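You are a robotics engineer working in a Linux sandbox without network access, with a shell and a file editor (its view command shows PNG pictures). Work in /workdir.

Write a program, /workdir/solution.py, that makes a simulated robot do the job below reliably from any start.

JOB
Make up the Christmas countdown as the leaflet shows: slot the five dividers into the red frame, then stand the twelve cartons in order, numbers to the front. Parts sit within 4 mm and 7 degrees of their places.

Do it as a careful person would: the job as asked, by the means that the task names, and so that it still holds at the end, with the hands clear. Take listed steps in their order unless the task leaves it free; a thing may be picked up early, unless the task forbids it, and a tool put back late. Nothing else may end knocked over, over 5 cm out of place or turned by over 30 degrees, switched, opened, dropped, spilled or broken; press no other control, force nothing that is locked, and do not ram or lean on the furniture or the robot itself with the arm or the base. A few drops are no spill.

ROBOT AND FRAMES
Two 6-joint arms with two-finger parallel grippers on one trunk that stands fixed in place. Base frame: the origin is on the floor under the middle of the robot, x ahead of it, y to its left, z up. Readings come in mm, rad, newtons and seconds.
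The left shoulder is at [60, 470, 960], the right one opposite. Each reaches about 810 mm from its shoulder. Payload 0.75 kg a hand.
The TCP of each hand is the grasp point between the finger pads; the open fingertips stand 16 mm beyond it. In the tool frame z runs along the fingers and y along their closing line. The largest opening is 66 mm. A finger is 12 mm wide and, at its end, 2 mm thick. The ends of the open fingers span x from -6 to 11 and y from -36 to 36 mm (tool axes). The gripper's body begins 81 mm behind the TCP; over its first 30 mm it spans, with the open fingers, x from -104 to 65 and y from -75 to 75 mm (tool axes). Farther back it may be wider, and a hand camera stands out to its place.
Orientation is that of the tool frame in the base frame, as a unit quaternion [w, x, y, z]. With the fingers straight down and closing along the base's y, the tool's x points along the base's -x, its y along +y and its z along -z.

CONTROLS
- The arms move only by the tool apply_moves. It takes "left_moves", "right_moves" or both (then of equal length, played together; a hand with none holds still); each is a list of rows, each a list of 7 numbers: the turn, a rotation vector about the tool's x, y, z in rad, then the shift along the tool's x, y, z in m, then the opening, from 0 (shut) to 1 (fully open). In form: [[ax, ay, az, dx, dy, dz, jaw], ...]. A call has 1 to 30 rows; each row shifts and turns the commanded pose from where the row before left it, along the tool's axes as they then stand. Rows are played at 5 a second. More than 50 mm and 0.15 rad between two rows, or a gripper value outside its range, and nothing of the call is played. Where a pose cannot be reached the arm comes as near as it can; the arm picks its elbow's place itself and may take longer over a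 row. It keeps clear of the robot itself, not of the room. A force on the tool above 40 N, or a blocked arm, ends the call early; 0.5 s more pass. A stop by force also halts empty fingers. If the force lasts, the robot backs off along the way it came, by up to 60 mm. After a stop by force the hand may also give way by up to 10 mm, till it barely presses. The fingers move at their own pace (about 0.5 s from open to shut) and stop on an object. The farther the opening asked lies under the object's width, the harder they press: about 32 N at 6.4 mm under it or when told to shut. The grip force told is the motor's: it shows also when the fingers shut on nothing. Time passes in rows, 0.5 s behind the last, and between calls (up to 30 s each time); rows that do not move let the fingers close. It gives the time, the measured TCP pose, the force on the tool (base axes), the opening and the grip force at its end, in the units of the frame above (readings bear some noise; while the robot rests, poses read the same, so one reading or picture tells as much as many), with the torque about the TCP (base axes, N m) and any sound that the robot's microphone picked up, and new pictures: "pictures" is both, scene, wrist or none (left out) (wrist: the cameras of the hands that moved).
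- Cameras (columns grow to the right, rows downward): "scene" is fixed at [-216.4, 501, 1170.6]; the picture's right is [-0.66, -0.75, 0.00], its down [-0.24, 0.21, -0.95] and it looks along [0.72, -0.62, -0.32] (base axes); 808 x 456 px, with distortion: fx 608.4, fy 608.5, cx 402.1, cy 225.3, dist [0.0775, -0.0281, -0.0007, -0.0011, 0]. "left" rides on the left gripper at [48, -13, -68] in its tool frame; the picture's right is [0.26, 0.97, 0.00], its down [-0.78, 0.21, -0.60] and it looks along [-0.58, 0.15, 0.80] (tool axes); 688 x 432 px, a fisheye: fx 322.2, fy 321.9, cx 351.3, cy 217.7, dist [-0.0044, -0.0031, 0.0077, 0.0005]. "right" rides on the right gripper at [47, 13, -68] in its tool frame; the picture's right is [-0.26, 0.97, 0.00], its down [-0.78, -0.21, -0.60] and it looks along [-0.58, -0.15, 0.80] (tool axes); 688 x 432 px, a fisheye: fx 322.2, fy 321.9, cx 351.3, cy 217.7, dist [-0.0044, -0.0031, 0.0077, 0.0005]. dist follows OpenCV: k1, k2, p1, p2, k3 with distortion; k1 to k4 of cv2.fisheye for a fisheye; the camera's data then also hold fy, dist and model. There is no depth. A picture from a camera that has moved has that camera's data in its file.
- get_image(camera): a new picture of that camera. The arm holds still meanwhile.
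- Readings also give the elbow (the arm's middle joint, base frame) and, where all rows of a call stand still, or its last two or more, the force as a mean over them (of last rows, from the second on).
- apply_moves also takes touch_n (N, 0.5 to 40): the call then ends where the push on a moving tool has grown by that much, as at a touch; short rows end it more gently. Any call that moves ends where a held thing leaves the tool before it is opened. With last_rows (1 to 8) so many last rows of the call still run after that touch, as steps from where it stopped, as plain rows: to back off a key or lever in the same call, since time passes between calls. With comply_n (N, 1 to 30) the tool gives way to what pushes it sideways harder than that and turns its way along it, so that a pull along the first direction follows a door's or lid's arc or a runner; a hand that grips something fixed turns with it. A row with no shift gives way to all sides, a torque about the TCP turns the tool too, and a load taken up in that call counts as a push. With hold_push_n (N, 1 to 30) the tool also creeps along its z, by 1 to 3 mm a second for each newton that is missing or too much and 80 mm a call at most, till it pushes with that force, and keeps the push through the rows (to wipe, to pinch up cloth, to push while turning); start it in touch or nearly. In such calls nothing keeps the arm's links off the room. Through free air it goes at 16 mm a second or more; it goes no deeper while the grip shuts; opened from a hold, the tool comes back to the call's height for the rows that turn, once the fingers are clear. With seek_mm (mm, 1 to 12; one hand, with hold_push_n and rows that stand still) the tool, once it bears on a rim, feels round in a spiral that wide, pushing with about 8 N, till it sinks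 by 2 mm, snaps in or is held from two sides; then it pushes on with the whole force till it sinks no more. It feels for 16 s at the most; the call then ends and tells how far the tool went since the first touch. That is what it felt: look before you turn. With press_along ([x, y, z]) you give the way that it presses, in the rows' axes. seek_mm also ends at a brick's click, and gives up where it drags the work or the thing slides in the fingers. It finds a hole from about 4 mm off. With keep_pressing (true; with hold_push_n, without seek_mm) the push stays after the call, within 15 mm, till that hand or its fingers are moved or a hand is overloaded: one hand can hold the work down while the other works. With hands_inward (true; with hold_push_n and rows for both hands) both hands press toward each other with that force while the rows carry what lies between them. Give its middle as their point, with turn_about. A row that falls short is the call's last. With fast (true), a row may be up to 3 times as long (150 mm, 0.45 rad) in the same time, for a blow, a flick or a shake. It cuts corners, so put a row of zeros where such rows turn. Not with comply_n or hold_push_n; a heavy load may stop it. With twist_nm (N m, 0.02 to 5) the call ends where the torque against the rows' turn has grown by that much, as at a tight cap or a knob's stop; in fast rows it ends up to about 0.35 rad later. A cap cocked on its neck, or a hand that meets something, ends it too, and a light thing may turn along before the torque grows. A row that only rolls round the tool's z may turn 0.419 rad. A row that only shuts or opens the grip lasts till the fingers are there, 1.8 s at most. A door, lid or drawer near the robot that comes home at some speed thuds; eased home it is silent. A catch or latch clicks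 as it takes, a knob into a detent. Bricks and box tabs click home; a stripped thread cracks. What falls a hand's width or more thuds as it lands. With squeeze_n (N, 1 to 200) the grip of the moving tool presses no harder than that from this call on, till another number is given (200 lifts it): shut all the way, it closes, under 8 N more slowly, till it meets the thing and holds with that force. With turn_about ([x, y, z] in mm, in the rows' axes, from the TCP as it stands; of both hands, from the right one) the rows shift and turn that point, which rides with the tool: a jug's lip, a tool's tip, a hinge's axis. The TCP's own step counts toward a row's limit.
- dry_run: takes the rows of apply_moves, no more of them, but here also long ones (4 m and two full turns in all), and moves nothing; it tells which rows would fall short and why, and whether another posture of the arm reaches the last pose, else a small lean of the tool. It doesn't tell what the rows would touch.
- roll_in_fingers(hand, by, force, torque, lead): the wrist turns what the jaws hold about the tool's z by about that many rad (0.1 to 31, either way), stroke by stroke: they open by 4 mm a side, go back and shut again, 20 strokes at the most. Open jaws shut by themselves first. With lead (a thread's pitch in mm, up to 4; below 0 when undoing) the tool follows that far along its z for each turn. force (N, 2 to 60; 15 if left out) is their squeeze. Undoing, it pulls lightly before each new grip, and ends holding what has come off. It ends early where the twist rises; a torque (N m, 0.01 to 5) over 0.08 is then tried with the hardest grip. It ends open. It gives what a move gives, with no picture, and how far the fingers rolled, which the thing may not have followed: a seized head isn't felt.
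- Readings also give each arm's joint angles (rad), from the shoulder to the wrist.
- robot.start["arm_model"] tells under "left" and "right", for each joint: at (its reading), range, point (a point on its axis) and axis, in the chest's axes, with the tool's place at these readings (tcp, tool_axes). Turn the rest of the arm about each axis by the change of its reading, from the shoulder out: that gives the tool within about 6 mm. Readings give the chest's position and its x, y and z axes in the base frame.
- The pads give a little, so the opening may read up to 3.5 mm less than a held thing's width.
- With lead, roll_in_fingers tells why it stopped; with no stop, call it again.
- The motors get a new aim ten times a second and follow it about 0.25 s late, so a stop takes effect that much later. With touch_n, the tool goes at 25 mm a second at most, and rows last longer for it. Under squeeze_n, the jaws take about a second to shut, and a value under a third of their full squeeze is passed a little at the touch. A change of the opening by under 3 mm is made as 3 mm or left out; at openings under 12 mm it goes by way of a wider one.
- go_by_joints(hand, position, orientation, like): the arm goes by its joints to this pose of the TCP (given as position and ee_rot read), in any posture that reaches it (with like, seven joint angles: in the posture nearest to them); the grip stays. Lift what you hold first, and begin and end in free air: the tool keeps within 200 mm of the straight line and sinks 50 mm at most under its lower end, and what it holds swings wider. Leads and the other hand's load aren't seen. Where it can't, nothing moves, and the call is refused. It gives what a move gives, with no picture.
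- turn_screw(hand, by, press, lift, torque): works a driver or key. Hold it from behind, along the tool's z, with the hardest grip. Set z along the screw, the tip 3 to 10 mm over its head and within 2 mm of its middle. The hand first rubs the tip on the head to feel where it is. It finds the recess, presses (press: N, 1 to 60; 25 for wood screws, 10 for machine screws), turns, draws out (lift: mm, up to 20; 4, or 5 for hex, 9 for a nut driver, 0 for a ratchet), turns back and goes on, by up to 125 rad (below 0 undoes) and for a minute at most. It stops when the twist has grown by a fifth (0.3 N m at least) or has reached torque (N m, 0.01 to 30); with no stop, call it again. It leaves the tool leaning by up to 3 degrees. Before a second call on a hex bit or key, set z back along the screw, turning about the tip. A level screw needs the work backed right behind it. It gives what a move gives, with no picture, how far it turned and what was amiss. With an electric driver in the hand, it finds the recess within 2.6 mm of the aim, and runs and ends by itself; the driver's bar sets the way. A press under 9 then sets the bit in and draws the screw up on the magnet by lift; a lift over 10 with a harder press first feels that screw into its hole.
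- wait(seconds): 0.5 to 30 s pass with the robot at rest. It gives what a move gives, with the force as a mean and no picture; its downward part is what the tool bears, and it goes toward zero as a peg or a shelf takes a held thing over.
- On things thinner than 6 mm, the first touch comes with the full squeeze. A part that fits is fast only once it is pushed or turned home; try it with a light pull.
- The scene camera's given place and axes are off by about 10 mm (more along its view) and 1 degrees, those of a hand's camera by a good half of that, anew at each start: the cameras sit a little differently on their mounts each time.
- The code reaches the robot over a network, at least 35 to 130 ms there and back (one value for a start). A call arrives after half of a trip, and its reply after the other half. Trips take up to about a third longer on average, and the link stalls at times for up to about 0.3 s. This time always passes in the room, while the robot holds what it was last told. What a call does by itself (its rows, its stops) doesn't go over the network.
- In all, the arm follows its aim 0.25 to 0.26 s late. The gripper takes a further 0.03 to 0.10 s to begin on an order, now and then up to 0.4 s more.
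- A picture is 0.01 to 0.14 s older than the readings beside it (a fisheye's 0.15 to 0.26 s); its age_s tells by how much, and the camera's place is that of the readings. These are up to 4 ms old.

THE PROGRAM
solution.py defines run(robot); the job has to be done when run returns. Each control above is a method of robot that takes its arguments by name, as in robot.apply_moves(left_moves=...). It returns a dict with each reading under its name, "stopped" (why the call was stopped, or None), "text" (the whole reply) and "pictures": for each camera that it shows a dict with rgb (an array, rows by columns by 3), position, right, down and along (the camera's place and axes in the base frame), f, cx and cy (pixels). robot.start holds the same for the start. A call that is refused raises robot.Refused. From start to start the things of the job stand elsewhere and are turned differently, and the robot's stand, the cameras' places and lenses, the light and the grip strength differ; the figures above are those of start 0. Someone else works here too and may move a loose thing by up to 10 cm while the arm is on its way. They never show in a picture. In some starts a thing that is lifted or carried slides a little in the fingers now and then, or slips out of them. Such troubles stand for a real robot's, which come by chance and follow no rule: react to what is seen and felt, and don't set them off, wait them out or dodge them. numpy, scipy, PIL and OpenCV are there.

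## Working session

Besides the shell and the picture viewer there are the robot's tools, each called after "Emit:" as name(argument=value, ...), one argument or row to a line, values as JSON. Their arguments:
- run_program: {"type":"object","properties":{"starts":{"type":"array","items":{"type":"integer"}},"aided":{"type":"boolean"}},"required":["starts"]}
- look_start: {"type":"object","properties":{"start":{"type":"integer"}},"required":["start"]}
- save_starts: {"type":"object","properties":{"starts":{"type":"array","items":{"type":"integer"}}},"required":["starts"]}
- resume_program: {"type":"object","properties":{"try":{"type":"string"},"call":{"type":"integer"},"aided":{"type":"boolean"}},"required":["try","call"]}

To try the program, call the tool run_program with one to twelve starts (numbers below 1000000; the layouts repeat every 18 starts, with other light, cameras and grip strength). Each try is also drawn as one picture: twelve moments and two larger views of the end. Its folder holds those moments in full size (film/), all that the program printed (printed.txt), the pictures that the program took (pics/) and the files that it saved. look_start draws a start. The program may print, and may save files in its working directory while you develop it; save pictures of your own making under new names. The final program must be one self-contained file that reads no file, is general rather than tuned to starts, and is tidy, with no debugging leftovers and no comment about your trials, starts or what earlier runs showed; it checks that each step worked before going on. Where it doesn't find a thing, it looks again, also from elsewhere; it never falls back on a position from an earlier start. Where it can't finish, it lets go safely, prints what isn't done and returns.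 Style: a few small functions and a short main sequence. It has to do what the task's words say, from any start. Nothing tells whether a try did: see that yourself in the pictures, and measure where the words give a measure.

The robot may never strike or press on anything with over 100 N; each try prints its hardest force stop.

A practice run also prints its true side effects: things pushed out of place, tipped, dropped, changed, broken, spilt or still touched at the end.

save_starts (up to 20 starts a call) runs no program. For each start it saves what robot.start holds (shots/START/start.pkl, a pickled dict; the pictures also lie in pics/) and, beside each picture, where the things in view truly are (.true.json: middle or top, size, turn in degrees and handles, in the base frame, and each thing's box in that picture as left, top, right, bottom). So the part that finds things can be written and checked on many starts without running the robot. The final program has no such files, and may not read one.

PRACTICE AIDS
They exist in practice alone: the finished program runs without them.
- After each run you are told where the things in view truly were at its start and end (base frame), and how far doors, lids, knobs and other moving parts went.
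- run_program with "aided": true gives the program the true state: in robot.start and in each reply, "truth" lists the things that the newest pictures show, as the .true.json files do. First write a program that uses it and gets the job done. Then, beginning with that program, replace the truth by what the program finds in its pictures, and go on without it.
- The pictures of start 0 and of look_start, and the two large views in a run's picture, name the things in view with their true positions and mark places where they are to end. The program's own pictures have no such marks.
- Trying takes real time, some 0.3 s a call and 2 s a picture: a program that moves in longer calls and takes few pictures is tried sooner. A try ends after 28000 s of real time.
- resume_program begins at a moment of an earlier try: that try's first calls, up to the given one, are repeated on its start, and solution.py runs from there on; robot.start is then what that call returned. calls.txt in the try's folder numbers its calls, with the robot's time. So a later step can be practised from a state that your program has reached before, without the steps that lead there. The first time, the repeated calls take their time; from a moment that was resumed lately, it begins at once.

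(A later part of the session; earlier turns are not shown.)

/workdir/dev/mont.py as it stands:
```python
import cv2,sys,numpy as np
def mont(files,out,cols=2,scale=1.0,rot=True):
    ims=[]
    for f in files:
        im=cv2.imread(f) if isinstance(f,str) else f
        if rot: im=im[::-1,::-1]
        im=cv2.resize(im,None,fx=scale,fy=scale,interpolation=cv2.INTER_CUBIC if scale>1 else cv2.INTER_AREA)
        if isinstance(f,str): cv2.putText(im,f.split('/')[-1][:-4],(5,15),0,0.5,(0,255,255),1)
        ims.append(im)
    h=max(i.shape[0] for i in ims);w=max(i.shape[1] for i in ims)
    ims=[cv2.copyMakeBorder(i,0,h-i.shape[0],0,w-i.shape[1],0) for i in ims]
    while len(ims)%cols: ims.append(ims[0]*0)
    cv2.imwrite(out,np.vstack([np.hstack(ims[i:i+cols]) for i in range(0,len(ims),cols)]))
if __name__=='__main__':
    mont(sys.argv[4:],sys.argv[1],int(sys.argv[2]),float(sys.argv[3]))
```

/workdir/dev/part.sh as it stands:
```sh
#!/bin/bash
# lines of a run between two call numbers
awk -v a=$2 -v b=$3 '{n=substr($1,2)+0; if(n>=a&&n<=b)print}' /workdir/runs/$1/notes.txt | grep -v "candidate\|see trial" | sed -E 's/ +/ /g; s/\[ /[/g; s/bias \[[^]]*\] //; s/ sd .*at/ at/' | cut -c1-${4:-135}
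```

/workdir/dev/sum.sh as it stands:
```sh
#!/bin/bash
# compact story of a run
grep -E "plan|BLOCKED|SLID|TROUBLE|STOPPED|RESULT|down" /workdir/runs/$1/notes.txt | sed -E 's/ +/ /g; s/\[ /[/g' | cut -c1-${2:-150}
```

Emit:
run_program(
  starts=[17,7,102,103,104,105,106,109,110,111,116,118],
)

```text
start 17: the program ran to its end; ended at 1078 s after 649 calls; force stops 0; side effects: none; picture: runs/020_start17/film.png
truly, at the start (base frame, mm): long divider middle [433.0, 30.0, 759.0], turned -90.0 degrees; long divider middle [378.0, 30.0, 759.0], turned -90.0 degrees; short divider middle [443.0, 255.0, 759.0], turned -90.0 degrees; short divider middle [383.0, 255.0, 759.0], turned -90.0 degrees; short divider middle [423.0, -195.0, 759.0], turned -90.0 degrees; red favor carton middle [623.0, -270.0, 775.0], turned -85.0 degrees; cream favor carton middle [518.0, 167.0, 775.0], turned -172.0 degrees; green favor carton middle [538.0, -195.0, 775.0], turned -78.0 degrees; pink favor carton middle [623.0, 255.0, 775.0], turned -94.0 degrees; teal favor carton middle [610.0, -113.0, 775.0], turned 64.0 degrees; gold favor carton middle [538.0, 330.0, 775.0], turned -104.0 degrees; white favor carton middle [623.0, 180.0, 775.0], turned -85.0 degrees; blue favor carton middle [538.0, -270.0, 775.0], turned -98.0 degrees; orange favor carton middle [538.0, 255.0, 775.0], turned -78.0 degrees; purple favor carton middle [538.0, -120.0, 775.0], turned -94.0 degrees; brown favor carton middle [623.0, 330.0, 775.0], turned -81.0 degrees
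truly, at the end (base frame, mm): long divider middle [583.0, 30.0, 762.0], turned 90.0 degrees; long divider middle [542.0, 30.0, 762.0], turned -90.0 degrees; short divider middle [562.0, 30.0, 762.0], turned 0.0 degrees; short divider middle [563.0, 72.0, 762.0], turned 0.0 degrees; short divider middle [562.0, -12.0, 762.0], turned 0.0 degrees; red favor carton middle [604.0, 93.0, 778.0], turned -90.0 degrees; cream favor carton middle [604.0, 50.0, 778.0], turned 90.0 degrees; green favor carton middle [605.0, 8.0, 778.0], turned -90.0 degrees; pink favor carton middle [604.0, -32.0, 778.0], turned -91.0 degrees; teal favor carton middle [563.0, 92.0, 778.0], turned 90.0 degrees; gold favor carton middle [563.0, 50.0, 778.0], turned -90.0 degrees; white favor carton middle [563.0, 9.0, 778.0], turned -90.0 degrees; blue favor carton middle [561.0, -32.0, 778.0], turned -90.0 degrees; orange favor carton middle [520.0, 94.0, 778.0], turned -91.0 degrees; purple favor carton middle [521.0, 52.0, 778.0], turned -90.0 degrees; brown favor carton middle [520.0, 9.0, 778.0], turned -91.0 degrees
real 1002 cpu 74 calls 649 sim 1077.7

start 7: the program ran to its end; ended at 696 s after 418 calls; force stops 0; side effects: none; picture: runs/020_start7/film.png
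truly, at the start (base frame, mm): long divider middle [433.0, 80.0, 759.0], turned -90.0 degrees; long divider middle [378.0, 80.0, 759.0], turned -90.0 degrees; short divider middle [443.0, 305.0, 759.0], turned -90.0 degrees; short divider middle [383.0, 305.0, 759.0], turned -90.0 degrees; short divider middle [423.0, -145.0, 759.0], turned -90.0 degrees; red favor carton middle [623.0, -220.0, 775.0], turned -85.0 degrees; cream favor carton middle [538.0, 230.0, 775.0], turned -98.0 degrees; green favor carton middle [538.0, -145.0, 775.0], turned -78.0 degrees; pink favor carton middle [611.0, 300.0, 775.0], turned -149.0 degrees; teal favor carton middle [623.0, -70.0, 775.0], turned -81.0 degrees; gold favor carton middle [553.0, 393.0, 775.0], turned 89.0 degrees; white favor carton middle [623.0, 230.0, 775.0], turned -85.0 degrees; blue favor carton middle [538.0, -220.0, 775.0], turned -98.0 degrees; orange favor carton middle [541.0, 291.0, 775.0], turned 24.0 degrees; purple favor carton middle [542.0, -51.0, 775.0], turned 67.0 degrees; brown favor carton middle [623.0, 380.0, 775.0], turned -81.0 degrees
truly, at the end (base frame, mm): long divider middle [543.0, 81.0, 762.0], turned -90.0 degrees; long divider middle [501.0, 81.0, 762.0], turned -89.0 degrees; short divider middle [522.0, 123.0, 762.0], turned 0.0 degrees; short divider middle [522.0, 81.0, 762.0], turned 0.0 degrees; short divider middle [523.0, 39.0, 762.0], turned 0.0 degrees; red favor carton middle [564.0, 143.0, 778.0], turned -90.0 degrees; cream favor carton middle [563.0, 102.0, 778.0], turned -90.0 degrees; green favor carton middle [563.0, 60.0, 778.0], turned -89.0 degrees; pink favor carton middle [413.0, -28.0, 775.0], turned 90.0 degrees; teal favor carton middle [623.0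, -70.0, 775.0], turned -81.0 degrees; gold favor carton middle [553.0, 393.0, 775.0], turned 89.0 degrees; white favor carton middle [623.0, 230.0, 775.0], turned -85.0 degrees; blue favor carton middle [538.0, -220.0, 775.0], turned -98.0 degrees; orange favor carton middle [541.0, 291.0, 775.0], turned 24.0 degrees; purple favor carton middle [542.0, -51.0, 775.0], turned 67.0 degrees; brown favor carton middle [623.0, 380.0, 775.0], turned -81.0 degrees
Starting over: frame is not where it was
Starting over: frame is not where it was
Starting over: frame is not where it was
Starting over: frame is not where it was
Starting over: frame is not where it was
Starting over: frame is not where it was
Starting over: frame is not where it was
Giving up, as the step 'install' does not succeed. Not in place: carton 4 (pink), carton 5 (teal), carton 6 (gold), carton 7 (white), carton 8 (blue), carton 9 (orange), carton 10 (purple), carton 11 (brown), carton 12 (grey)
real 700 cpu 56 calls 418 sim 695.9

start 102: the program ran to its end; ended at 929 s after 558 calls; force stops 0; side effects: none; picture: runs/020_start102/film.png
truly, at the start (base frame, mm): long divider middle [333.0, 80.0, 759.0], turned -90.0 degrees; long divider middle [278.0, 80.0, 759.0], turned -90.0 degrees; short divider middle [343.0, 305.0, 759.0], turned -90.0 degrees; short divider middle [283.0, 305.0, 759.0], turned -90.0 degrees; short divider middle [323.0, -145.0, 759.0], turned -90.0 degrees; red favor carton middle [523.0, -220.0, 775.0], turned -85.0 degrees; cream favor carton middle [438.0, 230.0, 775.0], turned -98.0 degrees; green favor carton middle [438.0, -145.0, 775.0], turned -78.0 degrees; pink favor carton middle [523.0, 305.0, 775.0], turned -94.0 degrees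; teal favor carton middle [523.0, -70.0, 775.0], turned -81.0 degrees; gold favor carton middle [438.0, 380.0, 775.0], turned -104.0 degrees; white favor carton middle [523.0, 230.0, 775.0], turned -85.0 degrees; blue favor carton middle [438.0, -220.0, 775.0], turned -98.0 degrees; orange favor carton middle [423.0, 311.0, 775.0], turned 68.0 degrees; purple favor carton middle [438.0, -70.0, 775.0], turned -94.0 degrees; brown favor carton middle [523.0, 380.0, 775.0], turned -81.0 degrees
truly, at the end (base frame, mm): long divider middle [485.0, 80.0, 762.0], turned -89.0 degrees; long divider middle [443.0, 80.0, 762.0], turned -89.0 degrees; short divider middle [464.0, 80.0, 762.0], turned 0.0 degrees; short divider middle [464.0, 122.0, 762.0], turned -180.0 degrees; short divider middle [465.0, 38.0, 762.0], turned 0.0 degrees; red favor carton middle [504.0, 144.0, 778.0], turned 91.0 degrees; cream favor carton middle [504.0, 101.0, 778.0], turned -89.0 degrees; green favor carton middle [505.0, 58.0, 778.0], turned -89.0 degrees; pink favor carton middle [505.0, 18.0, 778.0], turned -89.0 degrees; teal favor carton middle [463.0, 144.0, 778.0], turned -89.0 degrees; gold favor carton middle [464.0, 101.0, 778.0], turned -90.0 degrees; white favor carton middle [464.0, 59.0, 778.0], turned -90.0 degrees; blue favor carton middle [463.0, 19.0, 778.0], turned 91.0 degrees; orange favor carton middle [421.0, 143.0, 778.0], turned 91.0 degrees; purple favor carton middle [421.0, 102.0, 778.0], turned -90.0 degrees; brown favor carton middle [421.0, 61.0, 778.0], turned -89.0 degrees
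real 890 cpu 67 calls 558 sim 929.2

start 103: the program ran to its end; ended at 1032 s after 617 calls; force stops 0; side effects: none; picture: runs/020_start103/film.png
truly, at the start (base frame, mm): long divider middle [333.0, -70.0, 759.0], turned -90.0 degrees; long divider middle [278.0, -70.0, 759.0], turned -90.0 degrees; short divider middle [343.0, 155.0, 759.0], turned -90.0 degrees; short divider middle [283.0, 155.0, 759.0], turned -90.0 degrees; short divider middle [323.0, -295.0, 759.0], turned -90.0 degrees; red favor carton middle [523.0, -370.0, 775.0], turned -85.0 degrees; cream favor carton middle [438.0, 80.0, 775.0], turned -98.0 degrees; green favor carton middle [438.0, -295.0, 775.0], turned -78.0 degrees; pink favor carton middle [523.0, 155.0, 775.0], turned -94.0 degrees; teal favor carton middle [523.0, -220.0, 775.0], turned -81.0 degrees; gold favor carton middle [422.0, 230.0, 775.0], turned -162.0 degrees; white favor carton middle [523.0, 80.0, 775.0], turned -85.0 degrees; blue favor carton middle [438.0, -370.0, 775.0], turned -98.0 degrees; orange favor carton middle [438.0, 155.0, 775.0], turned -78.0 degrees; purple favor carton middle [418.0, -205.0, 775.0], turned 50.0 degrees; brown favor carton middle [523.0, 230.0, 775.0], turned -81.0 degrees
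truly, at the end (base frame, mm): long divider middle [485.0, -69.0, 762.0], turned -90.0 degrees; long divider middle [444.0, -69.0, 762.0], turned -90.0 degrees; short divider middle [464.0, -69.0, 762.0], turned -180.0 degrees; short divider middle [464.0, -27.0, 762.0], turned -180.0 degrees; short divider middle [465.0, -111.0, 762.0], turned -180.0 degrees; red favor carton middle [505.0, -6.0, 778.0], turned -90.0 degrees; cream favor carton middle [505.0, -47.0, 778.0], turned -90.0 degrees; green favor carton middle [505.0, -89.0, 778.0], turned -90.0 degrees; pink favor carton middle [505.0, -131.0, 778.0], turned -90.0 degrees; teal favor carton middle [463.0, -5.0, 778.0], turned -90.0 degrees; gold favor carton middle [463.0, -47.0, 778.0], turned -90.0 degrees; white favor carton middle [464.0, -89.0, 778.0], turned -90.0 degrees; blue favor carton middle [464.0, -131.0, 778.0], turned -90.0 degrees; orange favor carton middle [421.0, -6.0, 778.0], turned -90.0 degrees; purple favor carton middle [423.0, -48.0, 778.0], turned 90.0 degrees; brown favor carton middle [421.0, -89.0, 778.0], turned -90.0 degrees
real 991 cpu 69 calls 617 sim 1032.2

start 104: the program ran to its end; ended at 785 s after 468 calls; force stops 0; side effects: none; picture: runs/020_start104/film.png
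truly, at the start (base frame, mm): long divider middle [433.0, 30.0, 759.0], turned -90.0 degrees; long divider middle [378.0, 30.0, 759.0], turned -90.0 degrees; short divider middle [443.0, 255.0, 759.0], turned -90.0 degrees; short divider middle [383.0, 255.0, 759.0], turned -90.0 degrees; short divider middle [423.0, -195.0, 759.0], turned -90.0 degrees; red favor carton middle [623.0, -270.0, 775.0], turned -85.0 degrees; cream favor carton middle [538.0, 180.0, 775.0], turned -98.0 degrees; green favor carton middle [538.0, -195.0, 775.0], turned -78.0 degrees; pink favor carton middle [623.0, 255.0, 775.0], turned -94.0 degrees; teal favor carton middle [623.0, -120.0, 775.0], turned -81.0 degrees; gold favor carton middle [538.0, 330.0, 775.0], turned -104.0 degrees; white favor carton middle [623.0, 180.0, 775.0], turned -85.0 degrees; blue favor carton middle [538.0, -270.0, 775.0], turned -98.0 degrees; orange favor carton middle [546.0, 241.0, 775.0], turned -121.0 degrees; purple favor carton middle [538.0, -120.0, 775.0], turned -94.0 degrees; brown favor carton middle [623.0, 330.0, 775.0], turned -81.0 degrees
truly, at the end (base frame, mm): long divider middle [543.0, 30.0, 762.0], turned -90.0 degrees; long divider middle [501.0, 30.0, 762.0], turned -90.0 degrees; short divider middle [522.0, 72.0, 762.0], turned 0.0 degrees; short divider middle [522.0, 31.0, 762.0], turned 0.0 degrees; short divider middle [522.0, -12.0, 762.0], turned 0.0 degrees; red favor carton middle [563.0, 94.0, 778.0], turned -91.0 degrees; cream favor carton middle [563.0, 50.0, 778.0], turned -90.0 degrees; green favor carton middle [563.0, 8.0, 778.0], turned -90.0 degrees; pink favor carton middle [565.0, -32.0, 778.0], turned -90.0 degrees; teal favor carton middle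 [415.0, -78.0, 775.0], turned -91.0 degrees; gold favor carton middle [538.0, 330.0, 775.0], turned -104.0 degrees; white favor carton middle [623.0, 180.0, 775.0], turned -85.0 degrees; blue favor carton middle [538.0, -270.0, 775.0], turned -98.0 degrees; orange favor carton middle [546.0, 241.0, 775.0], turned -121.0 degrees; purple favor carton middle [538.0, -120.0, 775.0], turned -94.0 degrees; brown favor carton middle [623.0, 330.0, 775.0], turned -81.0 degrees
Starting over: frame is not where it was
Starting over: frame is not where it was
Starting over: frame is not where it was
Starting over: frame is not where it was
Starting over: frame is not where it was
Starting over: frame is not where it was
Starting over: frame is not where it was
Giving up, as the step 'install' does not succeed. Not in place: carton 5 (teal), carton 6 (gold), carton 7 (white), carton 8 (blue), carton 9 (orange), carton 10 (purple), carton 11 (brown), carton 12 (grey)
real 776 cpu 60 calls 468 sim 785.2

start 105: the program ran to its end; ended at 516 s after 295 calls; force stops 0; side effects: none; picture: runs/020_start105/film.png
truly, at the start (base frame, mm): long divider middle [383.0, -70.0, 759.0], turned -90.0 degrees; long divider middle [328.0, -70.0, 759.0], turned -90.0 degrees; short divider middle [393.0, 155.0, 759.0], turned -90.0 degrees; short divider middle [333.0, 155.0, 759.0], turned -90.0 degrees; short divider middle [373.0, -295.0, 759.0], turned -90.0 degrees; red favor carton middle [573.0, -370.0, 775.0], turned -85.0 degrees; cream favor carton middle [488.0, 80.0, 775.0], turned -98.0 degrees; green favor carton middle [488.0, -295.0, 775.0], turned -78.0 degrees; pink favor carton middle [573.0, 155.0, 775.0], turned -94.0 degrees; teal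 favor carton middle [573.0, -220.0, 775.0], turned -81.0 degrees; gold favor carton middle [488.0, 230.0, 775.0], turned -104.0 degrees; white favor carton middle [583.0, 97.0, 775.0], turned -42.0 degrees; blue favor carton middle [488.0, -370.0, 775.0], turned -98.0 degrees; orange favor carton middle [488.0, 155.0, 775.0], turned -78.0 degrees; purple favor carton middle [488.0, -220.0, 775.0], turned -94.0 degrees; brown favor carton middle [581.0, 242.0, 775.0], turned -49.0 degrees
truly, at the end (base frame, mm): long divider middle [535.0, -70.0, 762.0], turned -91.0 degrees; long divider middle [493.0, -69.0, 762.0], turned 89.0 degrees; short divider middle [515.0, -28.0, 762.0], turned 179.0 degrees; short divider middle [514.0, -70.0, 762.0], turned 179.0 degrees; short divider middle [513.0, -112.0, 762.0], turned -1.0 degrees; red favor carton middle [405.0, -179.0, 775.0], turned -90.0 degrees; cream favor carton middle [488.0, 80.0, 775.0], turned -98.0 degrees; green favor carton middle [488.0, -295.0, 775.0], turned -78.0 degrees; pink favor carton middle [573.0, 155.0, 775.0], turned -94.0 degrees; teal favor carton middle [573.0, -220.0, 775.0], turned -81.0 degrees; gold favor carton middle [488.0, 230.0, 775.0], turned -104.0 degrees; white favor carton middle [583.0, 97.0, 775.0], turned -42.0 degrees; blue favor carton middle [488.0, -370.0, 775.0], turned -98.0 degrees; orange favor carton middle [488.0, 155.0, 775.0], turned -78.0 degrees; purple favor carton middle [488.0, -220.0, 775.0], turned -94.0 degrees; brown favor carton middle [581.0, 242.0, 775.0], turned -49.0 degrees
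Starting over: frame is not where it was
Starting over: frame is not where it was
Starting over: frame is not where it was
Starting over: frame is not where it was
Starting over: frame is not where it was
Starting over: frame is not where it was
Starting over: frame is not where it was
Giving up, as the step 'install' does not succeed. Not in place: carton 1 (red), carton 2 (cream), carton 3 (green), carton 4 (pink), carton 5 (teal), carton 6 (gold), carton 7 (white), carton 8 (blue), carton 9 (orange), carton 10 (purple), carton 11 (brown), carton 12 (grey)
real 551 cpu 42 calls 295 sim 515.7

start 106: the program ran to its end; ended at 873 s after 524 calls; force stops 0; side effects: none; picture: runs/020_start106/film.png
truly, at the start (base frame, mm): long divider middle [383.0, 30.0, 759.0], turned -90.0 degrees; long divider middle [328.0, 30.0, 759.0], turned -90.0 degrees; short divider middle [393.0, 255.0, 759.0], turned -90.0 degrees; short divider middle [333.0, 255.0, 759.0], turned -90.0 degrees; short divider middle [373.0, -195.0, 759.0], turned -90.0 degrees; red favor carton middle [573.0, -270.0, 775.0], turned -85.0 degrees; cream favor carton middle [488.0, 180.0, 775.0], turned -98.0 degrees; green favor carton middle [488.0, -195.0, 775.0], turned -78.0 degrees; pink favor carton middle [573.0, 255.0, 775.0], turned -94.0 degrees; teal favor carton middle [573.0, -120.0, 775.0], turned -81.0 degrees; gold favor carton middle [504.0, 337.0, 775.0], turned 67.0 degrees; white favor carton middle [573.0, 180.0, 775.0], turned -85.0 degrees; blue favor carton middle [487.0, -283.0, 775.0], turned 175.0 degrees; orange favor carton middle [488.0, 255.0, 775.0], turned -78.0 degrees; purple favor carton middle [488.0, -120.0, 775.0], turned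 -94.0 degrees; brown favor carton middle [573.0, 330.0, 775.0], turned -81.0 degrees
truly, at the end (base frame, mm): long divider middle [533.0, 19.0, 762.0], turned -90.0 degrees; long divider middle [492.0, 19.0, 762.0], turned -90.0 degrees; short divider middle [512.0, 19.0, 762.0], turned 180.0 degrees; short divider middle [513.0, 61.0, 762.0], turned 180.0 degrees; short divider middle [512.0, -23.0, 762.0], turned 0.0 degrees; red favor carton middle [553.0, 83.0, 778.0], turned 90.0 degrees; cream favor carton middle [555.0, 42.0, 778.0], turned -90.0 degrees; green favor carton middle [556.0, 0.0, 778.0], turned -90.0 degrees; pink favor carton middle [553.0, -45.0, 778.0], turned -90.0 degrees; teal favor carton middle [402.0, -83.0, 775.0], turned -92.0 degrees; gold favor carton middle [504.0, 337.0, 775.0], turned 67.0 degrees; white favor carton middle [573.0, 180.0, 775.0], turned -85.0 degrees; blue favor carton middle [487.0, -283.0, 775.0], turned 175.0 degrees; orange favor carton middle [488.0, 255.0, 775.0], turned -78.0 degrees; purple favor carton middle [488.0, -120.0, 775.0], turned -94.0 degrees; grey favor carton middle [573.0, -195.0, 775.0], turned -104.0 degrees
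Starting over: frame is not where it was
Starting over: frame is not where it was
Starting over: frame is not where it was
Starting over: frame is not where it was
Starting over: frame is not where it was
Starting over: frame is not where it was
Starting over: frame is not where it was
Starting over: frame is not where it was
Starting over: frame is not where it was
Giving up, as the step 'install' does not succeed. Not in place: carton 5 (teal), carton 6 (gold), carton 7 (white), carton 8 (blue), carton 9 (orange), carton 10 (purple), carton 11 (brown), carton 12 (grey)
real 924 cpu 67 calls 524 sim 872.9

start 109: the program ran to its end; ended at 577 s after 336 calls; force stops 0; side effects: none; picture: runs/020_start109/film.png
truly, at the start (base frame, mm): long divider middle [383.0, -20.0, 759.0], turned -90.0 degrees; long divider middle [328.0, -20.0, 759.0], turned -90.0 degrees; short divider middle [393.0, 205.0, 759.0], turned -90.0 degrees; short divider middle [333.0, 205.0, 759.0], turned -90.0 degrees; short divider middle [373.0, -245.0, 759.0], turned -90.0 degrees; red favor carton middle [573.0, -320.0, 775.0], turned -85.0 degrees; cream favor carton middle [488.0, 130.0, 775.0], turned -98.0 degrees; green favor carton middle [488.0, -245.0, 775.0], turned -78.0 degrees; pink favor carton middle [573.0, 205.0, 775.0], turned -94.0 degrees; teal favor carton middle [573.0, -170.0, 775.0], turned -81.0 degrees; gold favor carton middle [504.0, 274.0, 775.0], turned 137.0 degrees; white favor carton middle [573.0, 130.0, 775.0], turned -85.0 degrees; blue favor carton middle [488.0, -320.0, 775.0], turned -98.0 degrees; orange favor carton middle [488.0, 205.0, 775.0], turned -78.0 degrees; purple favor carton middle [488.0, -170.0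, 775.0], turned -94.0 degrees; brown favor carton middle [587.0, 265.0, 775.0], turned 86.0 degrees
truly, at the end (base frame, mm): long divider middle [534.0, -17.0, 762.0], turned -90.0 degrees; long divider middle [492.0, -17.0, 762.0], turned -90.0 degrees; short divider middle [513.0, -18.0, 762.0], turned 0.0 degrees; short divider middle [514.0, 25.0, 762.0], turned 0.0 degrees; short divider middle [513.0, -60.0, 762.0], turned 0.0 degrees; red favor carton middle [403.0, -129.0, 775.0], turned -90.0 degrees; cream favor carton middle [488.0, 130.0, 775.0], turned -98.0 degrees; green favor carton middle [488.0, -245.0, 775.0], turned -78.0 degrees; pink favor carton middle [573.0, 205.0, 775.0], turned -94.0 degrees; teal favor carton middle [573.0, -170.0, 775.0], turned -81.0 degrees; gold favor carton middle [504.0, 274.0, 775.0], turned 137.0 degrees; white favor carton middle [573.0, 130.0, 775.0], turned -85.0 degrees; blue favor carton middle [488.0, -320.0, 775.0], turned -98.0 degrees; orange favor carton middle [488.0, 205.0, 775.0], turned -78.0 degrees; purple favor carton middle [488.0, -170.0, 775.0], turned -94.0 degrees; brown favor carton middle [587.0, 265.0, 775.0], turned 86.0 degrees
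Starting over: frame is not where it was
Starting over: frame is not where it was
Starting over: frame is not where it was
Starting over: frame is not where it was
Starting over: frame is not where it was
Starting over: frame is not where it was
Starting over: frame is not where it was
Giving up, as the step 'install' does not succeed. Not in place: carton 1 (red), carton 2 (cream), carton 3 (green), carton 4 (pink), carton 5 (teal), carton 6 (gold), carton 7 (white), carton 8 (blue), carton 9 (orange), carton 10 (purple), carton 11 (brown), carton 12 (grey)
real 615 cpu 41 calls 336 sim 576.9

start 110: the program ran to its end; ended at 1074 s after 633 calls; force stops 0; side effects: none; picture: runs/020_start110/film.png
truly, at the start (base frame, mm): long divider middle [333.0, -70.0, 759.0], turned -90.0 degrees; long divider middle [278.0, -70.0, 759.0], turned -90.0 degrees; short divider middle [343.0, 155.0, 759.0], turned -90.0 degrees; short divider middle [283.0, 155.0, 759.0], turned -90.0 degrees; short divider middle [323.0, -295.0, 759.0], turned -90.0 degrees; red favor carton middle [523.0, -370.0, 775.0], turned -85.0 degrees; cream favor carton middle [438.0, 80.0, 775.0], turned -98.0 degrees; green favor carton middle [419.0, -310.0, 775.0], turned -34.0 degrees; pink favor carton middle [523.0, 155.0, 775.0], turned -94.0 degrees; teal favor carton middle [523.0, -220.0, 775.0], turned -81.0 degrees; gold favor carton middle [438.0, 230.0, 775.0], turned -104.0 degrees; white favor carton middle [523.0, 80.0, 775.0], turned -85.0 degrees; blue favor carton middle [438.0, -370.0, 775.0], turned -98.0 degrees; orange favor carton middle [438.0, 155.0, 775.0], turned -78.0 degrees; purple favor carton middle [438.0, -220.0, 775.0], turned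 -94.0 degrees; brown favor carton middle [523.0, 230.0, 775.0], turned -81.0 degrees
truly, at the end (base frame, mm): long divider middle [484.0, -71.0, 762.0], turned 90.0 degrees; long divider middle [443.0, -71.0, 762.0], turned 90.0 degrees; short divider middle [463.0, -71.0, 762.0], turned 180.0 degrees; short divider middle [463.0, -28.0, 762.0], turned -180.0 degrees; short divider middle [463.0, -113.0, 762.0], turned 0.0 degrees; red favor carton middle [504.0, -7.0, 778.0], turned 90.0 degrees; cream favor carton middle [504.0, -48.0, 778.0], turned -90.0 degrees; green favor carton middle [504.0, -91.0, 778.0], turned 90.0 degrees; pink favor carton middle [504.0, -133.0, 778.0], turned -90.0 degrees; teal favor carton middle [462.0, -7.0, 778.0], turned -90.0 degrees; gold favor carton middle [462.0, -50.0, 778.0], turned -90.0 degrees; white favor carton middle [462.0, -91.0, 778.0], turned -90.0 degrees; blue favor carton middle [463.0, -133.0, 778.0], turned 90.0 degrees; orange favor carton middle [420.0, -8.0, 778.0], turned -90.0 degrees; purple favor carton middle [422.0, -48.0, 778.0], turned 90.0 degrees; brown favor carton middle [421.0, -91.0, 778.0], turned -90.0 degrees
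Starting over: carton 4 (pink) is not where it was
real 1016 cpu 76 calls 633 sim 1073.9

start 111: the program ran to its end; ended at 925 s after 570 calls; force stops 0; side effects: none; picture: runs/020_start111/film.png
truly, at the start (base frame, mm): long divider middle [333.0, 80.0, 759.0], turned -90.0 degrees; long divider middle [278.0, 80.0, 759.0], turned -90.0 degrees; short divider middle [343.0, 305.0, 759.0], turned -90.0 degrees; short divider middle [283.0, 305.0, 759.0], turned -90.0 degrees; short divider middle [323.0, -145.0, 759.0], turned -90.0 degrees; red favor carton middle [530.0, -211.0, 775.0], turned -134.0 degrees; cream favor carton middle [438.0, 230.0, 775.0], turned -98.0 degrees; green favor carton middle [428.0, -143.0, 775.0], turned 122.0 degrees; pink favor carton middle [523.0, 305.0, 775.0], turned -94.0 degrees; teal favor carton middle [523.0, -70.0, 775.0], turned -81.0 degrees; gold favor carton middle [438.0, 380.0, 775.0], turned -104.0 degrees; white favor carton middle [523.0, 230.0, 775.0], turned -85.0 degrees; blue favor carton middle [438.0, -220.0, 775.0], turned -98.0 degrees; orange favor carton middle [439.0, 291.0, 775.0], turned -131.0 degrees; purple favor carton middle [438.0, -70.0, 775.0], turned -94.0 degrees; brown favor carton middle [523.0, 380.0, 775.0], turned -81.0 degrees
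truly, at the end (base frame, mm): long divider middle [484.0, 80.0, 762.0], turned -90.0 degrees; long divider middle [442.0, 79.0, 762.0], turned 90.0 degrees; short divider middle [463.0, 121.0, 762.0], turned 0.0 degrees; short divider middle [463.0, 80.0, 762.0], turned -180.0 degrees; short divider middle [463.0, 37.0, 762.0], turned 0.0 degrees; red favor carton middle [503.0, 143.0, 778.0], turned -90.0 degrees; cream favor carton middle [503.0, 102.0, 778.0], turned -90.0 degrees; green favor carton middle [504.0, 59.0, 778.0], turned 90.0 degrees; pink favor carton middle [504.0, 17.0, 778.0], turned -90.0 degrees; teal favor carton middle [461.0, 142.0, 778.0], turned -90.0 degrees; gold favor carton middle [462.0, 102.0, 778.0], turned -90.0 degrees; white favor carton middle [464.0, 57.0, 778.0], turned -90.0 degrees; blue favor carton middle [463.0, 15.0, 778.0], turned 90.0 degrees; orange favor carton middle [420.0, 142.0, 778.0], turned -90.0 degrees; purple favor carton middle [420.0, 101.0, 778.0], turned -90.0 degrees; brown favor carton middle [421.0, 59.0, 778.0], turned -90.0 degrees
real 878 cpu 64 calls 570 sim 924.8

start 116: the program ran to its end; ended at 1077 s after 646 calls; force stops 0; side effects: none; picture: runs/020_start116/film.png
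truly, at the start (base frame, mm): long divider middle [383.0, -20.0, 759.0], turned -90.0 degrees; long divider middle [328.0, -20.0, 759.0], turned -90.0 degrees; short divider middle [393.0, 205.0, 759.0], turned -90.0 degrees; short divider middle [333.0, 205.0, 759.0], turned -90.0 degrees; short divider middle [373.0, -245.0, 759.0], turned -90.0 degrees; red favor carton middle [573.0, -320.0, 775.0], turned -85.0 degrees; cream favor carton middle [488.0, 130.0, 775.0], turned -98.0 degrees; green favor carton middle [470.0, -253.0, 775.0], turned 32.0 degrees; pink favor carton middle [573.0, 205.0, 775.0], turned -94.0 degrees; teal favor carton middle [573.0, -170.0, 775.0], turned -81.0 degrees; gold favor carton middle [488.0, 280.0, 775.0], turned -104.0 degrees; white favor carton middle [573.0, 130.0, 775.0], turned -85.0 degrees; blue favor carton middle [488.0, -320.0, 775.0], turned -98.0 degrees; orange favor carton middle [471.0, 210.0, 775.0], turned 53.0 degrees; purple favor carton middle [483.0, -151.0, 775.0], turned -117.0 degrees; brown favor carton middle [573.0, 280.0, 775.0], turned -81.0 degrees
truly, at the end (base frame, mm): long divider middle [534.0, -19.0, 762.0], turned -90.0 degrees; long divider middle [492.0, -19.0, 762.0], turned -90.0 degrees; short divider middle [514.0, 23.0, 762.0], turned 0.0 degrees; short divider middle [513.0, -19.0, 762.0], turned 0.0 degrees; short divider middle [513.0, -62.0, 762.0], turned 0.0 degrees; red favor carton middle [555.0, 43.0, 778.0], turned -91.0 degrees; cream favor carton middle [555.0, 1.0, 778.0], turned -90.0 degrees; green favor carton middle [555.0, -40.0, 778.0], turned -89.0 degrees; pink favor carton middle [555.0, -82.0, 778.0], turned -90.0 degrees; teal favor carton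 middle [513.0, 43.0, 778.0], turned -90.0 degrees; gold favor carton middle [513.0, 2.0, 778.0], turned -91.0 degrees; white favor carton middle [513.0, -41.0, 778.0], turned -91.0 degrees; blue favor carton middle [514.0, -82.0, 778.0], turned 90.0 degrees; orange favor carton middle [470.0, 44.0, 778.0], turned 90.0 degrees; purple favor carton middle [472.0, 1.0, 778.0], turned -90.0 degrees; brown favor carton middle [470.0, -41.0, 778.0], turned -91.0 degrees
Starting over: carton 12 (grey) is not where it was
real 998 cpu 73 calls 646 sim 1076.8

start 118: the program ran to its end; ended at 495 s after 277 calls; force stops 0; side effects: none; picture: runs/020_start118/film.png
truly, at the start (base frame, mm): long divider middle [333.0, -20.0, 759.0], turned -90.0 degrees; long divider middle [278.0, -20.0, 759.0], turned -90.0 degrees; short divider middle [343.0, 205.0, 759.0], turned -90.0 degrees; short divider middle [283.0, 205.0, 759.0], turned -90.0 degrees; short divider middle [323.0, -245.0, 759.0], turned -90.0 degrees; red favor carton middle [511.0, -334.0, 775.0], turned 111.0 degrees; cream favor carton middle [447.0, 125.0, 775.0], turned 163.0 degrees; green favor carton middle [438.0, -245.0, 775.0], turned -78.0 degrees; pink favor carton middle [504.0, 196.0, 775.0], turned -68.0 degrees; teal favor carton middle [523.0, -170.0, 775.0], turned -81.0 degrees; gold favor carton middle [438.0, 280.0, 775.0], turned -104.0 degrees; white favor carton middle [523.0, 130.0, 775.0], turned -85.0 degrees; blue favor carton middle [438.0, -320.0, 775.0], turned -98.0 degrees; orange favor carton middle [438.0, 205.0, 775.0], turned -78.0 degrees; purple favor carton middle [438.0, -170.0, 775.0], turned -94.0 degrees; brown favor carton middle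 [523.0, 280.0, 775.0], turned -81.0 degrees
truly, at the end (base frame, mm): long divider middle [484.0, -19.0, 762.0], turned -90.0 degrees; long divider middle [442.0, -19.0, 762.0], turned -90.0 degrees; short divider middle [463.0, -19.0, 762.0], turned 0.0 degrees; short divider middle [463.0, 23.0, 762.0], turned -180.0 degrees; short divider middle [463.0, -61.0, 762.0], turned 0.0 degrees; red favor carton middle [354.0, -129.0, 775.0], turned -90.0 degrees; cream favor carton middle [447.0, 125.0, 775.0], turned 163.0 degrees; green favor carton middle [438.0, -245.0, 775.0], turned -78.0 degrees; pink favor carton middle [504.0, 196.0, 775.0], turned -68.0 degrees; teal favor carton middle [523.0, -170.0, 775.0], turned -81.0 degrees; gold favor carton middle [438.0, 280.0, 775.0], turned -104.0 degrees; white favor carton middle [523.0, 130.0, 775.0], turned -85.0 degrees; blue favor carton middle [438.0, -320.0, 775.0], turned -98.0 degrees; orange favor carton middle [438.0, 205.0, 775.0], turned -78.0 degrees; purple favor carton middle [438.0, -170.0, 775.0], turned -94.0 degrees; brown favor carton middle [523.0, 280.0, 775.0], turned -81.0 degrees
Starting over: frame is not where it was
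Starting over: frame is not where it was
Starting over: frame is not where it was
Starting over: frame is not where it was
Starting over: frame is not where it was
Starting over: frame is not where it was
Starting over: frame is not where it was
Giving up, as the step 'install' does not succeed. Not in place: carton 1 (red), carton 2 (cream), carton 3 (green), carton 4 (pink), carton 5 (teal), carton 6 (gold), carton 7 (white), carton 8 (blue), carton 9 (orange), carton 10 (purple), carton 11 (brown), carton 12 (grey)
real 506 cpu 38 calls 277 sim 495.3
```

```bash
cd /workdir/dev; for r in 7 104 105 106 109 118; do echo "== $r"; grep -B4 -m1 "TROUBLE" ../runs/020_start$r/notes.txt | sed -E 's/ +/ /g; s/\[ /[/g' | cut -c1-150; done; ./sum.sh 020_start106 130 | grep -v "plan\|down" | tail -24
```

```text
== 7
[363 601] pinched 1.9 lean 42.1 along -1.1 height 52.0 lateral -0.4
[367 611] in hand 0.62 [-0.6 -0.1 0.3 0. -0.3 -0.4] 0.63 [-0.8 -0.2 0.3 0. -0.2 -0.4] shift 0.2
[367 611] frame left 1 0 [0. 0. 0.] [0. 0. 0.] sd [0.95 0.98 0.73] [0.95 0.98 0.73] at [0.28 -40.46 0.79]
[367 611] frame left 9 0 [0. 0. 0.] [0. 0. 0.] sd [2.84 2.93 2.18] [2.84 2.93 2.18] at [0.28 -40.46 0.79]
[367 611] TROUBLE frame is not where it was
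== 104
[414 692] pinched 1.8 lean 54.0 along 7.8 height 53.6 lateral 1.3
[417 698] in hand 0.62 [-0. 0.4 0.4 -0.2 -0. 1.3] 0.47 [3.1 0.9 0.2 0.2 -3.2 0.5] shift 4.1
[417 698] frame right 1 0 [0. 0. 0.] [-0. -0. 0.] sd [0.85 0.81 0.67] [0.85 0.81 0.67] at [-0.45 -41.25 -0.26]
[417 698] frame right 9 0 [0. 0. 0.] [-0. -0. 0.] sd [2.54 2.44 2.01] [2.54 2.44 2.01] at [-0.45 -41.25 -0.26]
[417 698] TROUBLE frame is not where it was
== 105
[241 420] pinched 1.9 lean 47.8 along 0.3 height 51.5 lateral -0.7
[244 427] in hand 0.59 [-0.1 0. -0.2 -0. -0.6 0. ] 0.59 [-0.1 0.1 -0.2 -0. -0.6 0.1] shift 0.1
[244 427] frame right 1 0 [0. 0. 0.] [0. 0. -0.] sd [0.87 0.86 0.68] [0.87 0.86 0.68] at [-0.63 1.03 0.06]
[244 427] frame right 9 0 [0. 0. 0.] [0. 0. -0.] sd [2.62 2.57 2.03] [2.62 2.57 2.03] at [-0.63 1.03 0.06]
[244 427] TROUBLE frame is not where it was
== 106
[169 304] pinched 3.1 lean 15.4 along -0.5 height 16.4 lateral 0.7
[172 309] in hand 0.38 [0.2 0.4 -0.1 0.2 0.2 0.1] 0.40 [1.8 0. 0.1 0. -0.2 1.5] shift 3.4
[172 309] frame left 1 0.06 [-0.08 0.08 -0.03] [0.49 0.86 0.84] sd [0.79 0.82 0.65] [0.21 0.18 0.28] at [-0.42 -0.98 -0.45]
[172 309] frame left 9 0.06 [0.4 0.29 -1.83] [-11.9 -2.74 2.85] sd [2.38 2.46 1.95] [0.25 0.25 0.37] at [-0.42 -0.98 -0.45]
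[172 309] TROUBLE frame is not where it was
== 109
[282 480] pinched 1.8 lean 53.9 along 8.6 height 50.7 lateral 0.8
[285 487] in hand 0.70 [-0.2 0.2 0.2 -0.1 -0.6 -0.5] 0.72 [-0.3 0.3 0.1 -0. -0.6 -0.5] shift 0.1
[285 487] frame right 1 0 [0. 0. 0.] [0. 0. 0.] sd [0.87 0.86 0.7 ] [0.87 0.86 0.7 ] at [0.01 0.07 1.89]
[285 487] frame right 9 0 [0. 0. 0.] [0. 0. 0.] sd [2.62 2.57 2.11] [2.62 2.57 2.11] at [0.01 0.07 1.89]
[285 487] TROUBLE frame is not where it was
== 118
[226 407] in hand 0.28 [0.3 0.1 -0.6 -0.1 0.5 -0.7] 0.55 [1.8 0.1 -0.2 0. -0.1 -4.6] shift 4.5
[226 407] SLID
[226 407] frame right 1 0 [0. 0. 0.] [0. -0. 0.] sd [0.89 0.89 0.7 ] [0.89 0.89 0.7 ] at [0.3 -0.05 1.25]
[226 407] frame right 9 0 [0. 0. 0.] [0. -0. 0.] sd [2.66 2.68 2.11] [2.66 2.68 2.11] at [0.3 -0.05 1.25]
[226 407] TROUBLE frame is not where it was
[172 309] TROUBLE frame is not where it was
[193 337] SLID
[199 347] RESULT short divider 1 False 0.39 0.46 [-8.6 0.3 3.1] [0. 21.6 -0.1] frame [-0.9 -3.6 2. ]
[209 364] TROUBLE frame is not where it was
[230 392] BLOCKED dip 0.0 end 4.0 foot 15.9 [-0.89 0.79 12.92] [-0.8 0.85 0.01]
[244 409] BLOCKED dip 0.0 end 4.0 foot 16.1 [-0.72 -1.31 13.15] [-0.69 0.6 -0.2 ]
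[263 432] SLID
[269 441] RESULT short divider 1 True 0.43 0.42 [0.8 -0.3 0.3] [-0.3 -1.3 -0.1] frame [-1.5 -2.7 -4.3]
[280 466] SLID
[300 492] RESULT short divider 2 True 0.43 0.4 [0.3 0.2 0. ] [-0.4 0.5 0.4] frame [-1. -0.8 -7.5]
[333 546] RESULT short divider 3 True 0.42 0.31 [-0.3 -0.3 0.4] [-0.3 0.2 -0.2] frame [-1.2 -1.3 -10.6]
[354 588] RESULT carton 1 (red) False 0.6 0.6 [1.5 1. 1.1] [0.3 0.3 0.2] frame [-1.2 -1.2 -10.7]
[381 631] RESULT carton 1 (red) True 0.54 0.54 [-0.7 0.5 0. ] [-1.5 -0.5 0.2] frame [-1.1 -1. -10. ]
[410 671] RESULT carton 2 (cream) True 0.54 0.57 [0.3 1. 0.7] [-2.4 0. 0.1] frame [-1. -0.8 -9. ]
[438 715] RESULT carton 3 (green) True 0.4 0.39 [1. 0.6 0.5] [-0.2 0.2 -0.1] frame [-0.7 -0. -8.4]
[462 758] RESULT carton 4 (pink) True 0.49 0.49 [-0.8 -0.4 0.9] [-1.4 -0.6 -0.1] frame [-0.4 0.4 -8.8]
[473 784] TROUBLE frame is not where it was
[477 790] SLID
[479 794] TROUBLE frame is not where it was
[485 805] TROUBLE frame is not where it was
[491 815] TROUBLE frame is not where it was
[497 826] TROUBLE frame is not where it was
[503 836] TROUBLE frame is not where it was
[509 846] TROUBLE frame is not where it was
```

```bash
cd /workdir/dev; ./part.sh 020_start106 140 270 150 | grep -v ease
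```

```text
[142 268] in hand 0.43 [-0.1 0.9 -0. 0.2 -0.4 0.4] 0.42 [0.2 0.8 0. 0.2 -0.4 1. ] shift 1.0
[142 268] frame left 1 0.49 [0.05 -0.03 0. ] [-0.67 0.5 -0.07] at [-0.11 -1.53 -0.36]
[145 271] in hand 0.45 [0. 0.8 -0. 0.2 0.1 0.4] 0.46 [0.5 0.7 0. 0.1 0.8 1.3] shift 1.6
[145 271] frame left 1 0.5 [0.06 0.04 -0.01] [-0.44 0.33 0.02] at [-0.11 -1.6 -0.26]
[156 283] in hand 0.33 [0. 0.8 0.3 0.4 -0.2 0.6] 0.39 [2.2 0.2 0.5 0.1 1.6 3.9] shift 6.3
[156 283] SLID
[156 283] frame left 1 0.53 [0.02 0.16 -0.23] [0.1 -0.39 -0.42] at [-0.12 -1.67 -0.19]
[156 283] down dip 0.0 end 4.0 foot 7.5 [0.21 1.86 4.53] [1.49 -0.62 0.57]
[160 289] frame left 1 0.5 [0.06 0.06 -0.01] [0.1 -0.11 -0.21] at [-0.39 -1.29 -0.37]
[162 293] frame left 1 0.47 [0.05 -0.05 0.02] [-0.18 -0.44 -0.72] at [-0.41 -1.2 -0.42]
[162 293] see short divider 1 0.31 [-0.22 0.28 0.18] [0.52 -0.19 0.08]
[162 293] see short divider 1 0.49 [0.03 15.46 -0.01] [-7.01 0.84 2.38]
[162 293] RESULT short divider 1 False 0.31 0.49 [-7. 0.8 2.4] [0. 15.5 -0. ] frame [-0.4 -1. -0.5]
[162 293] plan short divider 1 left lean 15 along 0 cost 0 (0 + 0) direct 0 to [0. 42. 3.] twist 0
[164 298] frame left 1 0.51 [0.03 0.06 -0.06] [-0.25 0.08 -0.11] at [-0.4 -0.96 -0.47]
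[164 298] see short divider 1 0.2 [0. -0.04 0.64] [0.61 0.67 0.22]
[169 304] pinched 3.1 lean 15.4 along -0.5 height 16.4 lateral 0.7
[172 309] in hand 0.38 [0.2 0.4 -0.1 0.2 0.2 0.1] 0.40 [1.8 0. 0.1 0. -0.2 1.5] shift 3.4
[172 309] frame left 1 0.06 [-0.08 0.08 -0.03] [0.49 0.86 0.84] at [-0.42 -0.98 -0.45]
[172 309] frame left 9 0.06 [0.4 0.29 -1.83] [-11.9 -2.74 2.85] at [-0.42 -0.98 -0.45]
[172 309] TROUBLE frame is not where it was
[176 316] in hand 0.27 [-0.1 0.6 -0.1 0.1 -0.6 0.1] 0.35 [0.6 0.7 0.1 0.1 -1.1 -0.6] shift 1.6
[176 316] frame left 1 0.15 [-0.05 0.09 0.01] [0.71 0.53 0.71] at [-0.42 -0.98 -0.45]
[176 316] frame left 9 0.47 [-0.28 -0.1 -0.13] [-0.63 2.27 5.69] at [-0.42 -0.98 -0.45]
[178 320] in hand 0.45 [0.2 0.7 -0.1 0. 0.1 -0.2] 0.46 [0.7 0.8 -0. 0.1 -1.4 -0.5] shift 1.8
[178 320] frame left 1 0.37 [-0.21 0.04 -0.02] [-2.91 2.36 3.21] at [-0.42 -1.88 0.31]
[178 320] frame left 9 0.5 [-0.06 0.02 0. ] [-6.17 2.21 2.9 ] at [-0.42 -1.88 0.31]
[181 324] in hand 0.44 [0.2 0.7 -0.1 0. 0.3 -0.2] 0.44 [0.5 0.7 -0. 0.1 -0.6 -0.5] shift 1.1
[181 324] frame left 1 0.51 [0.08 0.16 -0.14] [-0.22 0.49 0.29] at [-0.42 -3.85 2.12]
[193 337] in hand 0.24 [0.1 0.5 0. 0.2 -0. 0.4] 0.37 [3.1 0. 0.4 0. 0.1 2.6] shift 5.9
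[193 337] SLID
[193 337] frame left 1 0.53 [-0.01 0.19 -0.36] [-0.01 -0.97 -1.13] at [-0.53 -4.07 1.97]
[193 337] down dip 0.0 end 4.0 foot 6.9 [-0.24 2.04 3.89] [2.88 -0.93 0.67]
[197 342] frame left 1 0.49 [0.04 0.09 0.05] [-0.26 0.36 0.17] at [-0.87 -3.41 2.11]
[199 347] frame left 1 0.47 [-0.01 -0. 0.04] [0.23 -0.1 -0.15] at [-0.88 -3.59 2.11]
[199 347] see short divider 1 0.39 [-0.23 -0.26 -0.14] [0.41 -0.37 0.31]
[199 347] see short divider 1 0.46 [0.01 21.56 -0.1 ] [-8.6 0.26 3.09]
[199 347] RESULT short divider 1 False 0.39 0.46 [-8.6 0.3 3.1] [0. 21.6 -0.1] frame [-0.9 -3.6 2. ]
[199 347] plan short divider 1 left lean 15 along 0 cost 1 (1 + 0) direct 1 to [0. 42. 3.] twist 0
[201 352] frame left 1 0.47 [0. 0.2 -0.04] [0.07 -0.41 0.02] at [-0.87 -3.6 2.05]
[201 352] see short divider 1 0.22 [0.04 0.05 0.34] [2.78 2.63 -0.54]
[206 358] pinched 3.9 lean 15.4 along -0.5 height 19.2 lateral -0.2
[209 364] in hand 0.29 [0. 0.7 -0.1 0.2 -0.8 0.3] 0.44 [0. 0.7 -0.1 0.1 -2.5 1.2] shift 1.9
[209 364] frame left 1 0.27 [-0.06 -0.03 -0.01] [-0.21 1.9 0.74] at [-0.9 -3.61 2.07]
[209 364] frame left 9 0.28 [-0.17 0.24 -0.01] [-0.69 1.22 1.93] at [-0.9 -3.61 2.07]
[209 364] TROUBLE frame is not where it was
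[213 370] in hand 0.27 [-0. 0.7 -0. 0.2 -0.9 0.4] 0.39 [0.2 0.7 -0. 0.1 -1.6 1.2] shift 1.2
[213 370] frame left 1 0.38 [-0.09 0.16 0.03] [3.84 0.23 -0.22] at [-0.9 -3.61 2.07]
[213 370] frame left 9 0.51 [-0.19 0.11 0.07] [10.38 -1.64 -3.68] at [-0.9 -3.61 2.07]
[215 374] in hand 0.30 [-0. 1. -0.1 0.2 -1.4 0.4] 0.44 [0. 0.9 -0.1 0.1 -2.2 1. ] shift 1.1
[215 374] frame left 1 0.51 [-0.19 0.28 0.14] [4.69 1.91 1.4 ] at [-0.89 -4.06 -1.56]
[218 378] in hand 0.31 [-0. 0.9 -0.1 0.2 -1.4 0.5] 0.47 [0.5 0.8 -0. 0.1 -1.8 1.4] shift 1.6
[218 378] frame left 1 0.48 [0.04 -0.1 -0.13] [1.4 0.12 0.41] at [-0.93 -4.62 -3.07]
[230 392] in hand 0.28 [-0. 0.9 -0.1 0.2 -0.6 0.7] 0.43 [1.1 0.6 0.1 0. -1.2 2.5] shift 3.4
[230 392] frame left 1 0.49 [-0.05 -0.16 -0.16] [2.08 -0.84 -1. ] at [-0.95 -4.75 -3.58]
[230 392] BLOCKED dip 0.0 end 4.0 foot 15.9 [-0.89 0.79 12.92] [-0.8 0.85 0.01]
[233 396] in hand 0.30 [-0.1 0.9 -0.1 0.2 -1.4 0.4] 0.46 [0.1 0.9 -0.1 0.1 -2.4 1. ] shift 1.3
[233 396] frame left 1 0.5 [0.01 0.19 -0.14] [-0.49 -0.69 -1.02] at [-0.99 -4.14 -4.31]
[236 400] in hand 0.31 [0. 0.9 -0.1 0.2 -1. 0.4] 0.47 [0.2 0.8 -0.1 0.1 -1.9 1.3] shift 1.5
[236 400] frame left 1 0.52 [0. -0. -0.1] [0.13 0.16 0.6 ] at [-1.11 -3.86 -4.12]
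[244 409] in hand 0.28 [-0. 0.8 -0.1 0.2 -0.8 0.7] 0.46 [0.8 0.5 0. 0. 0.5 2.7] shift 3.3
[244 409] frame left 1 0.5 [-0.03 -0.04 -0.02] [1.58 0.05 -0.31] at [-1.15 -4.17 -4.21]
[244 409] BLOCKED dip 0.0 end 4.0 foot 16.1 [-0.72 -1.31 13.15] [-0.69 0.6 -0.2 ]
[247 414] in hand 0.28 [-0. 0.9 -0.1 0.2 -1.4 0.4] 0.44 [0.4 0.8 -0.1 0.1 -2.8 0.9] shift 1.7
[247 414] frame left 1 0.49 [0.01 0.16 -0.18] [-0.34 -0.65 -0.76] at [-1.12 -3.84 -5.19]
[250 417] in hand 0.46 [-0.1 0.9 -0.1 0.2 -1.4 0.5] 0.47 [0.4 0.8 -0.1 0.1 -2. 1.1] shift 1.3
[250 417] frame left 1 0.51 [-0.01 0.05 -0.08] [0.11 0.15 0.45] at [-1.24 -3.51 -5.05]
[263 432] in hand 0.34 [0. 0.6 0.3 0.4 -1.9 0.7] 0.39 [2.9 0.1 0.5 0. -1.7 4.3] shift 7.2
[263 432] SLID
[263 432] frame left 1 0.5 [0.03 0.06 -0.05] [-0.85 -0.63 -0.59] at [-1.28 -3.7 -5.17]
[263 432] down dip -0.0 end 4.0 foot 7.2 [-0.09 1.06 4.22] [2.82 -0.94 0.44]
[267 437] frame left 1 0.48 [0.02 0.12 -0.07] [-0.38 -0.73 -0.95] at [-1.37 -3.21 -4.5 ]
[269 441] frame left 1 0.43 [-0.13 0.18 -0.08] [-1.86 -0.26 -1.47] at [-1.44 -2.85 -4.28]
[269 441] see short divider 1 0.43 [-0.28 -1.34 -0.13] [0.84 -0.33 0.3 ]
[269 441] see short divider 1 0.42 [-3.98 14.87 0.47] [-2.64 -2.22 13.44]
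[269 441] RESULT short divider 1 True 0.43 0.42 [0.8 -0.3 0.3] [-0.3 -1.3 -0.1] frame [-1.5 -2.7 -4.3]
[269 441] plan short divider 2 left lean 25 along 0 cost 1 (0 + 1) direct 1 to [0. 0. 3.] twist 180
```

```bash
cd /workdir/dev; python show.py 20_106 2 1.4 156 162 172 199 raw
```

```text
(no output)
```

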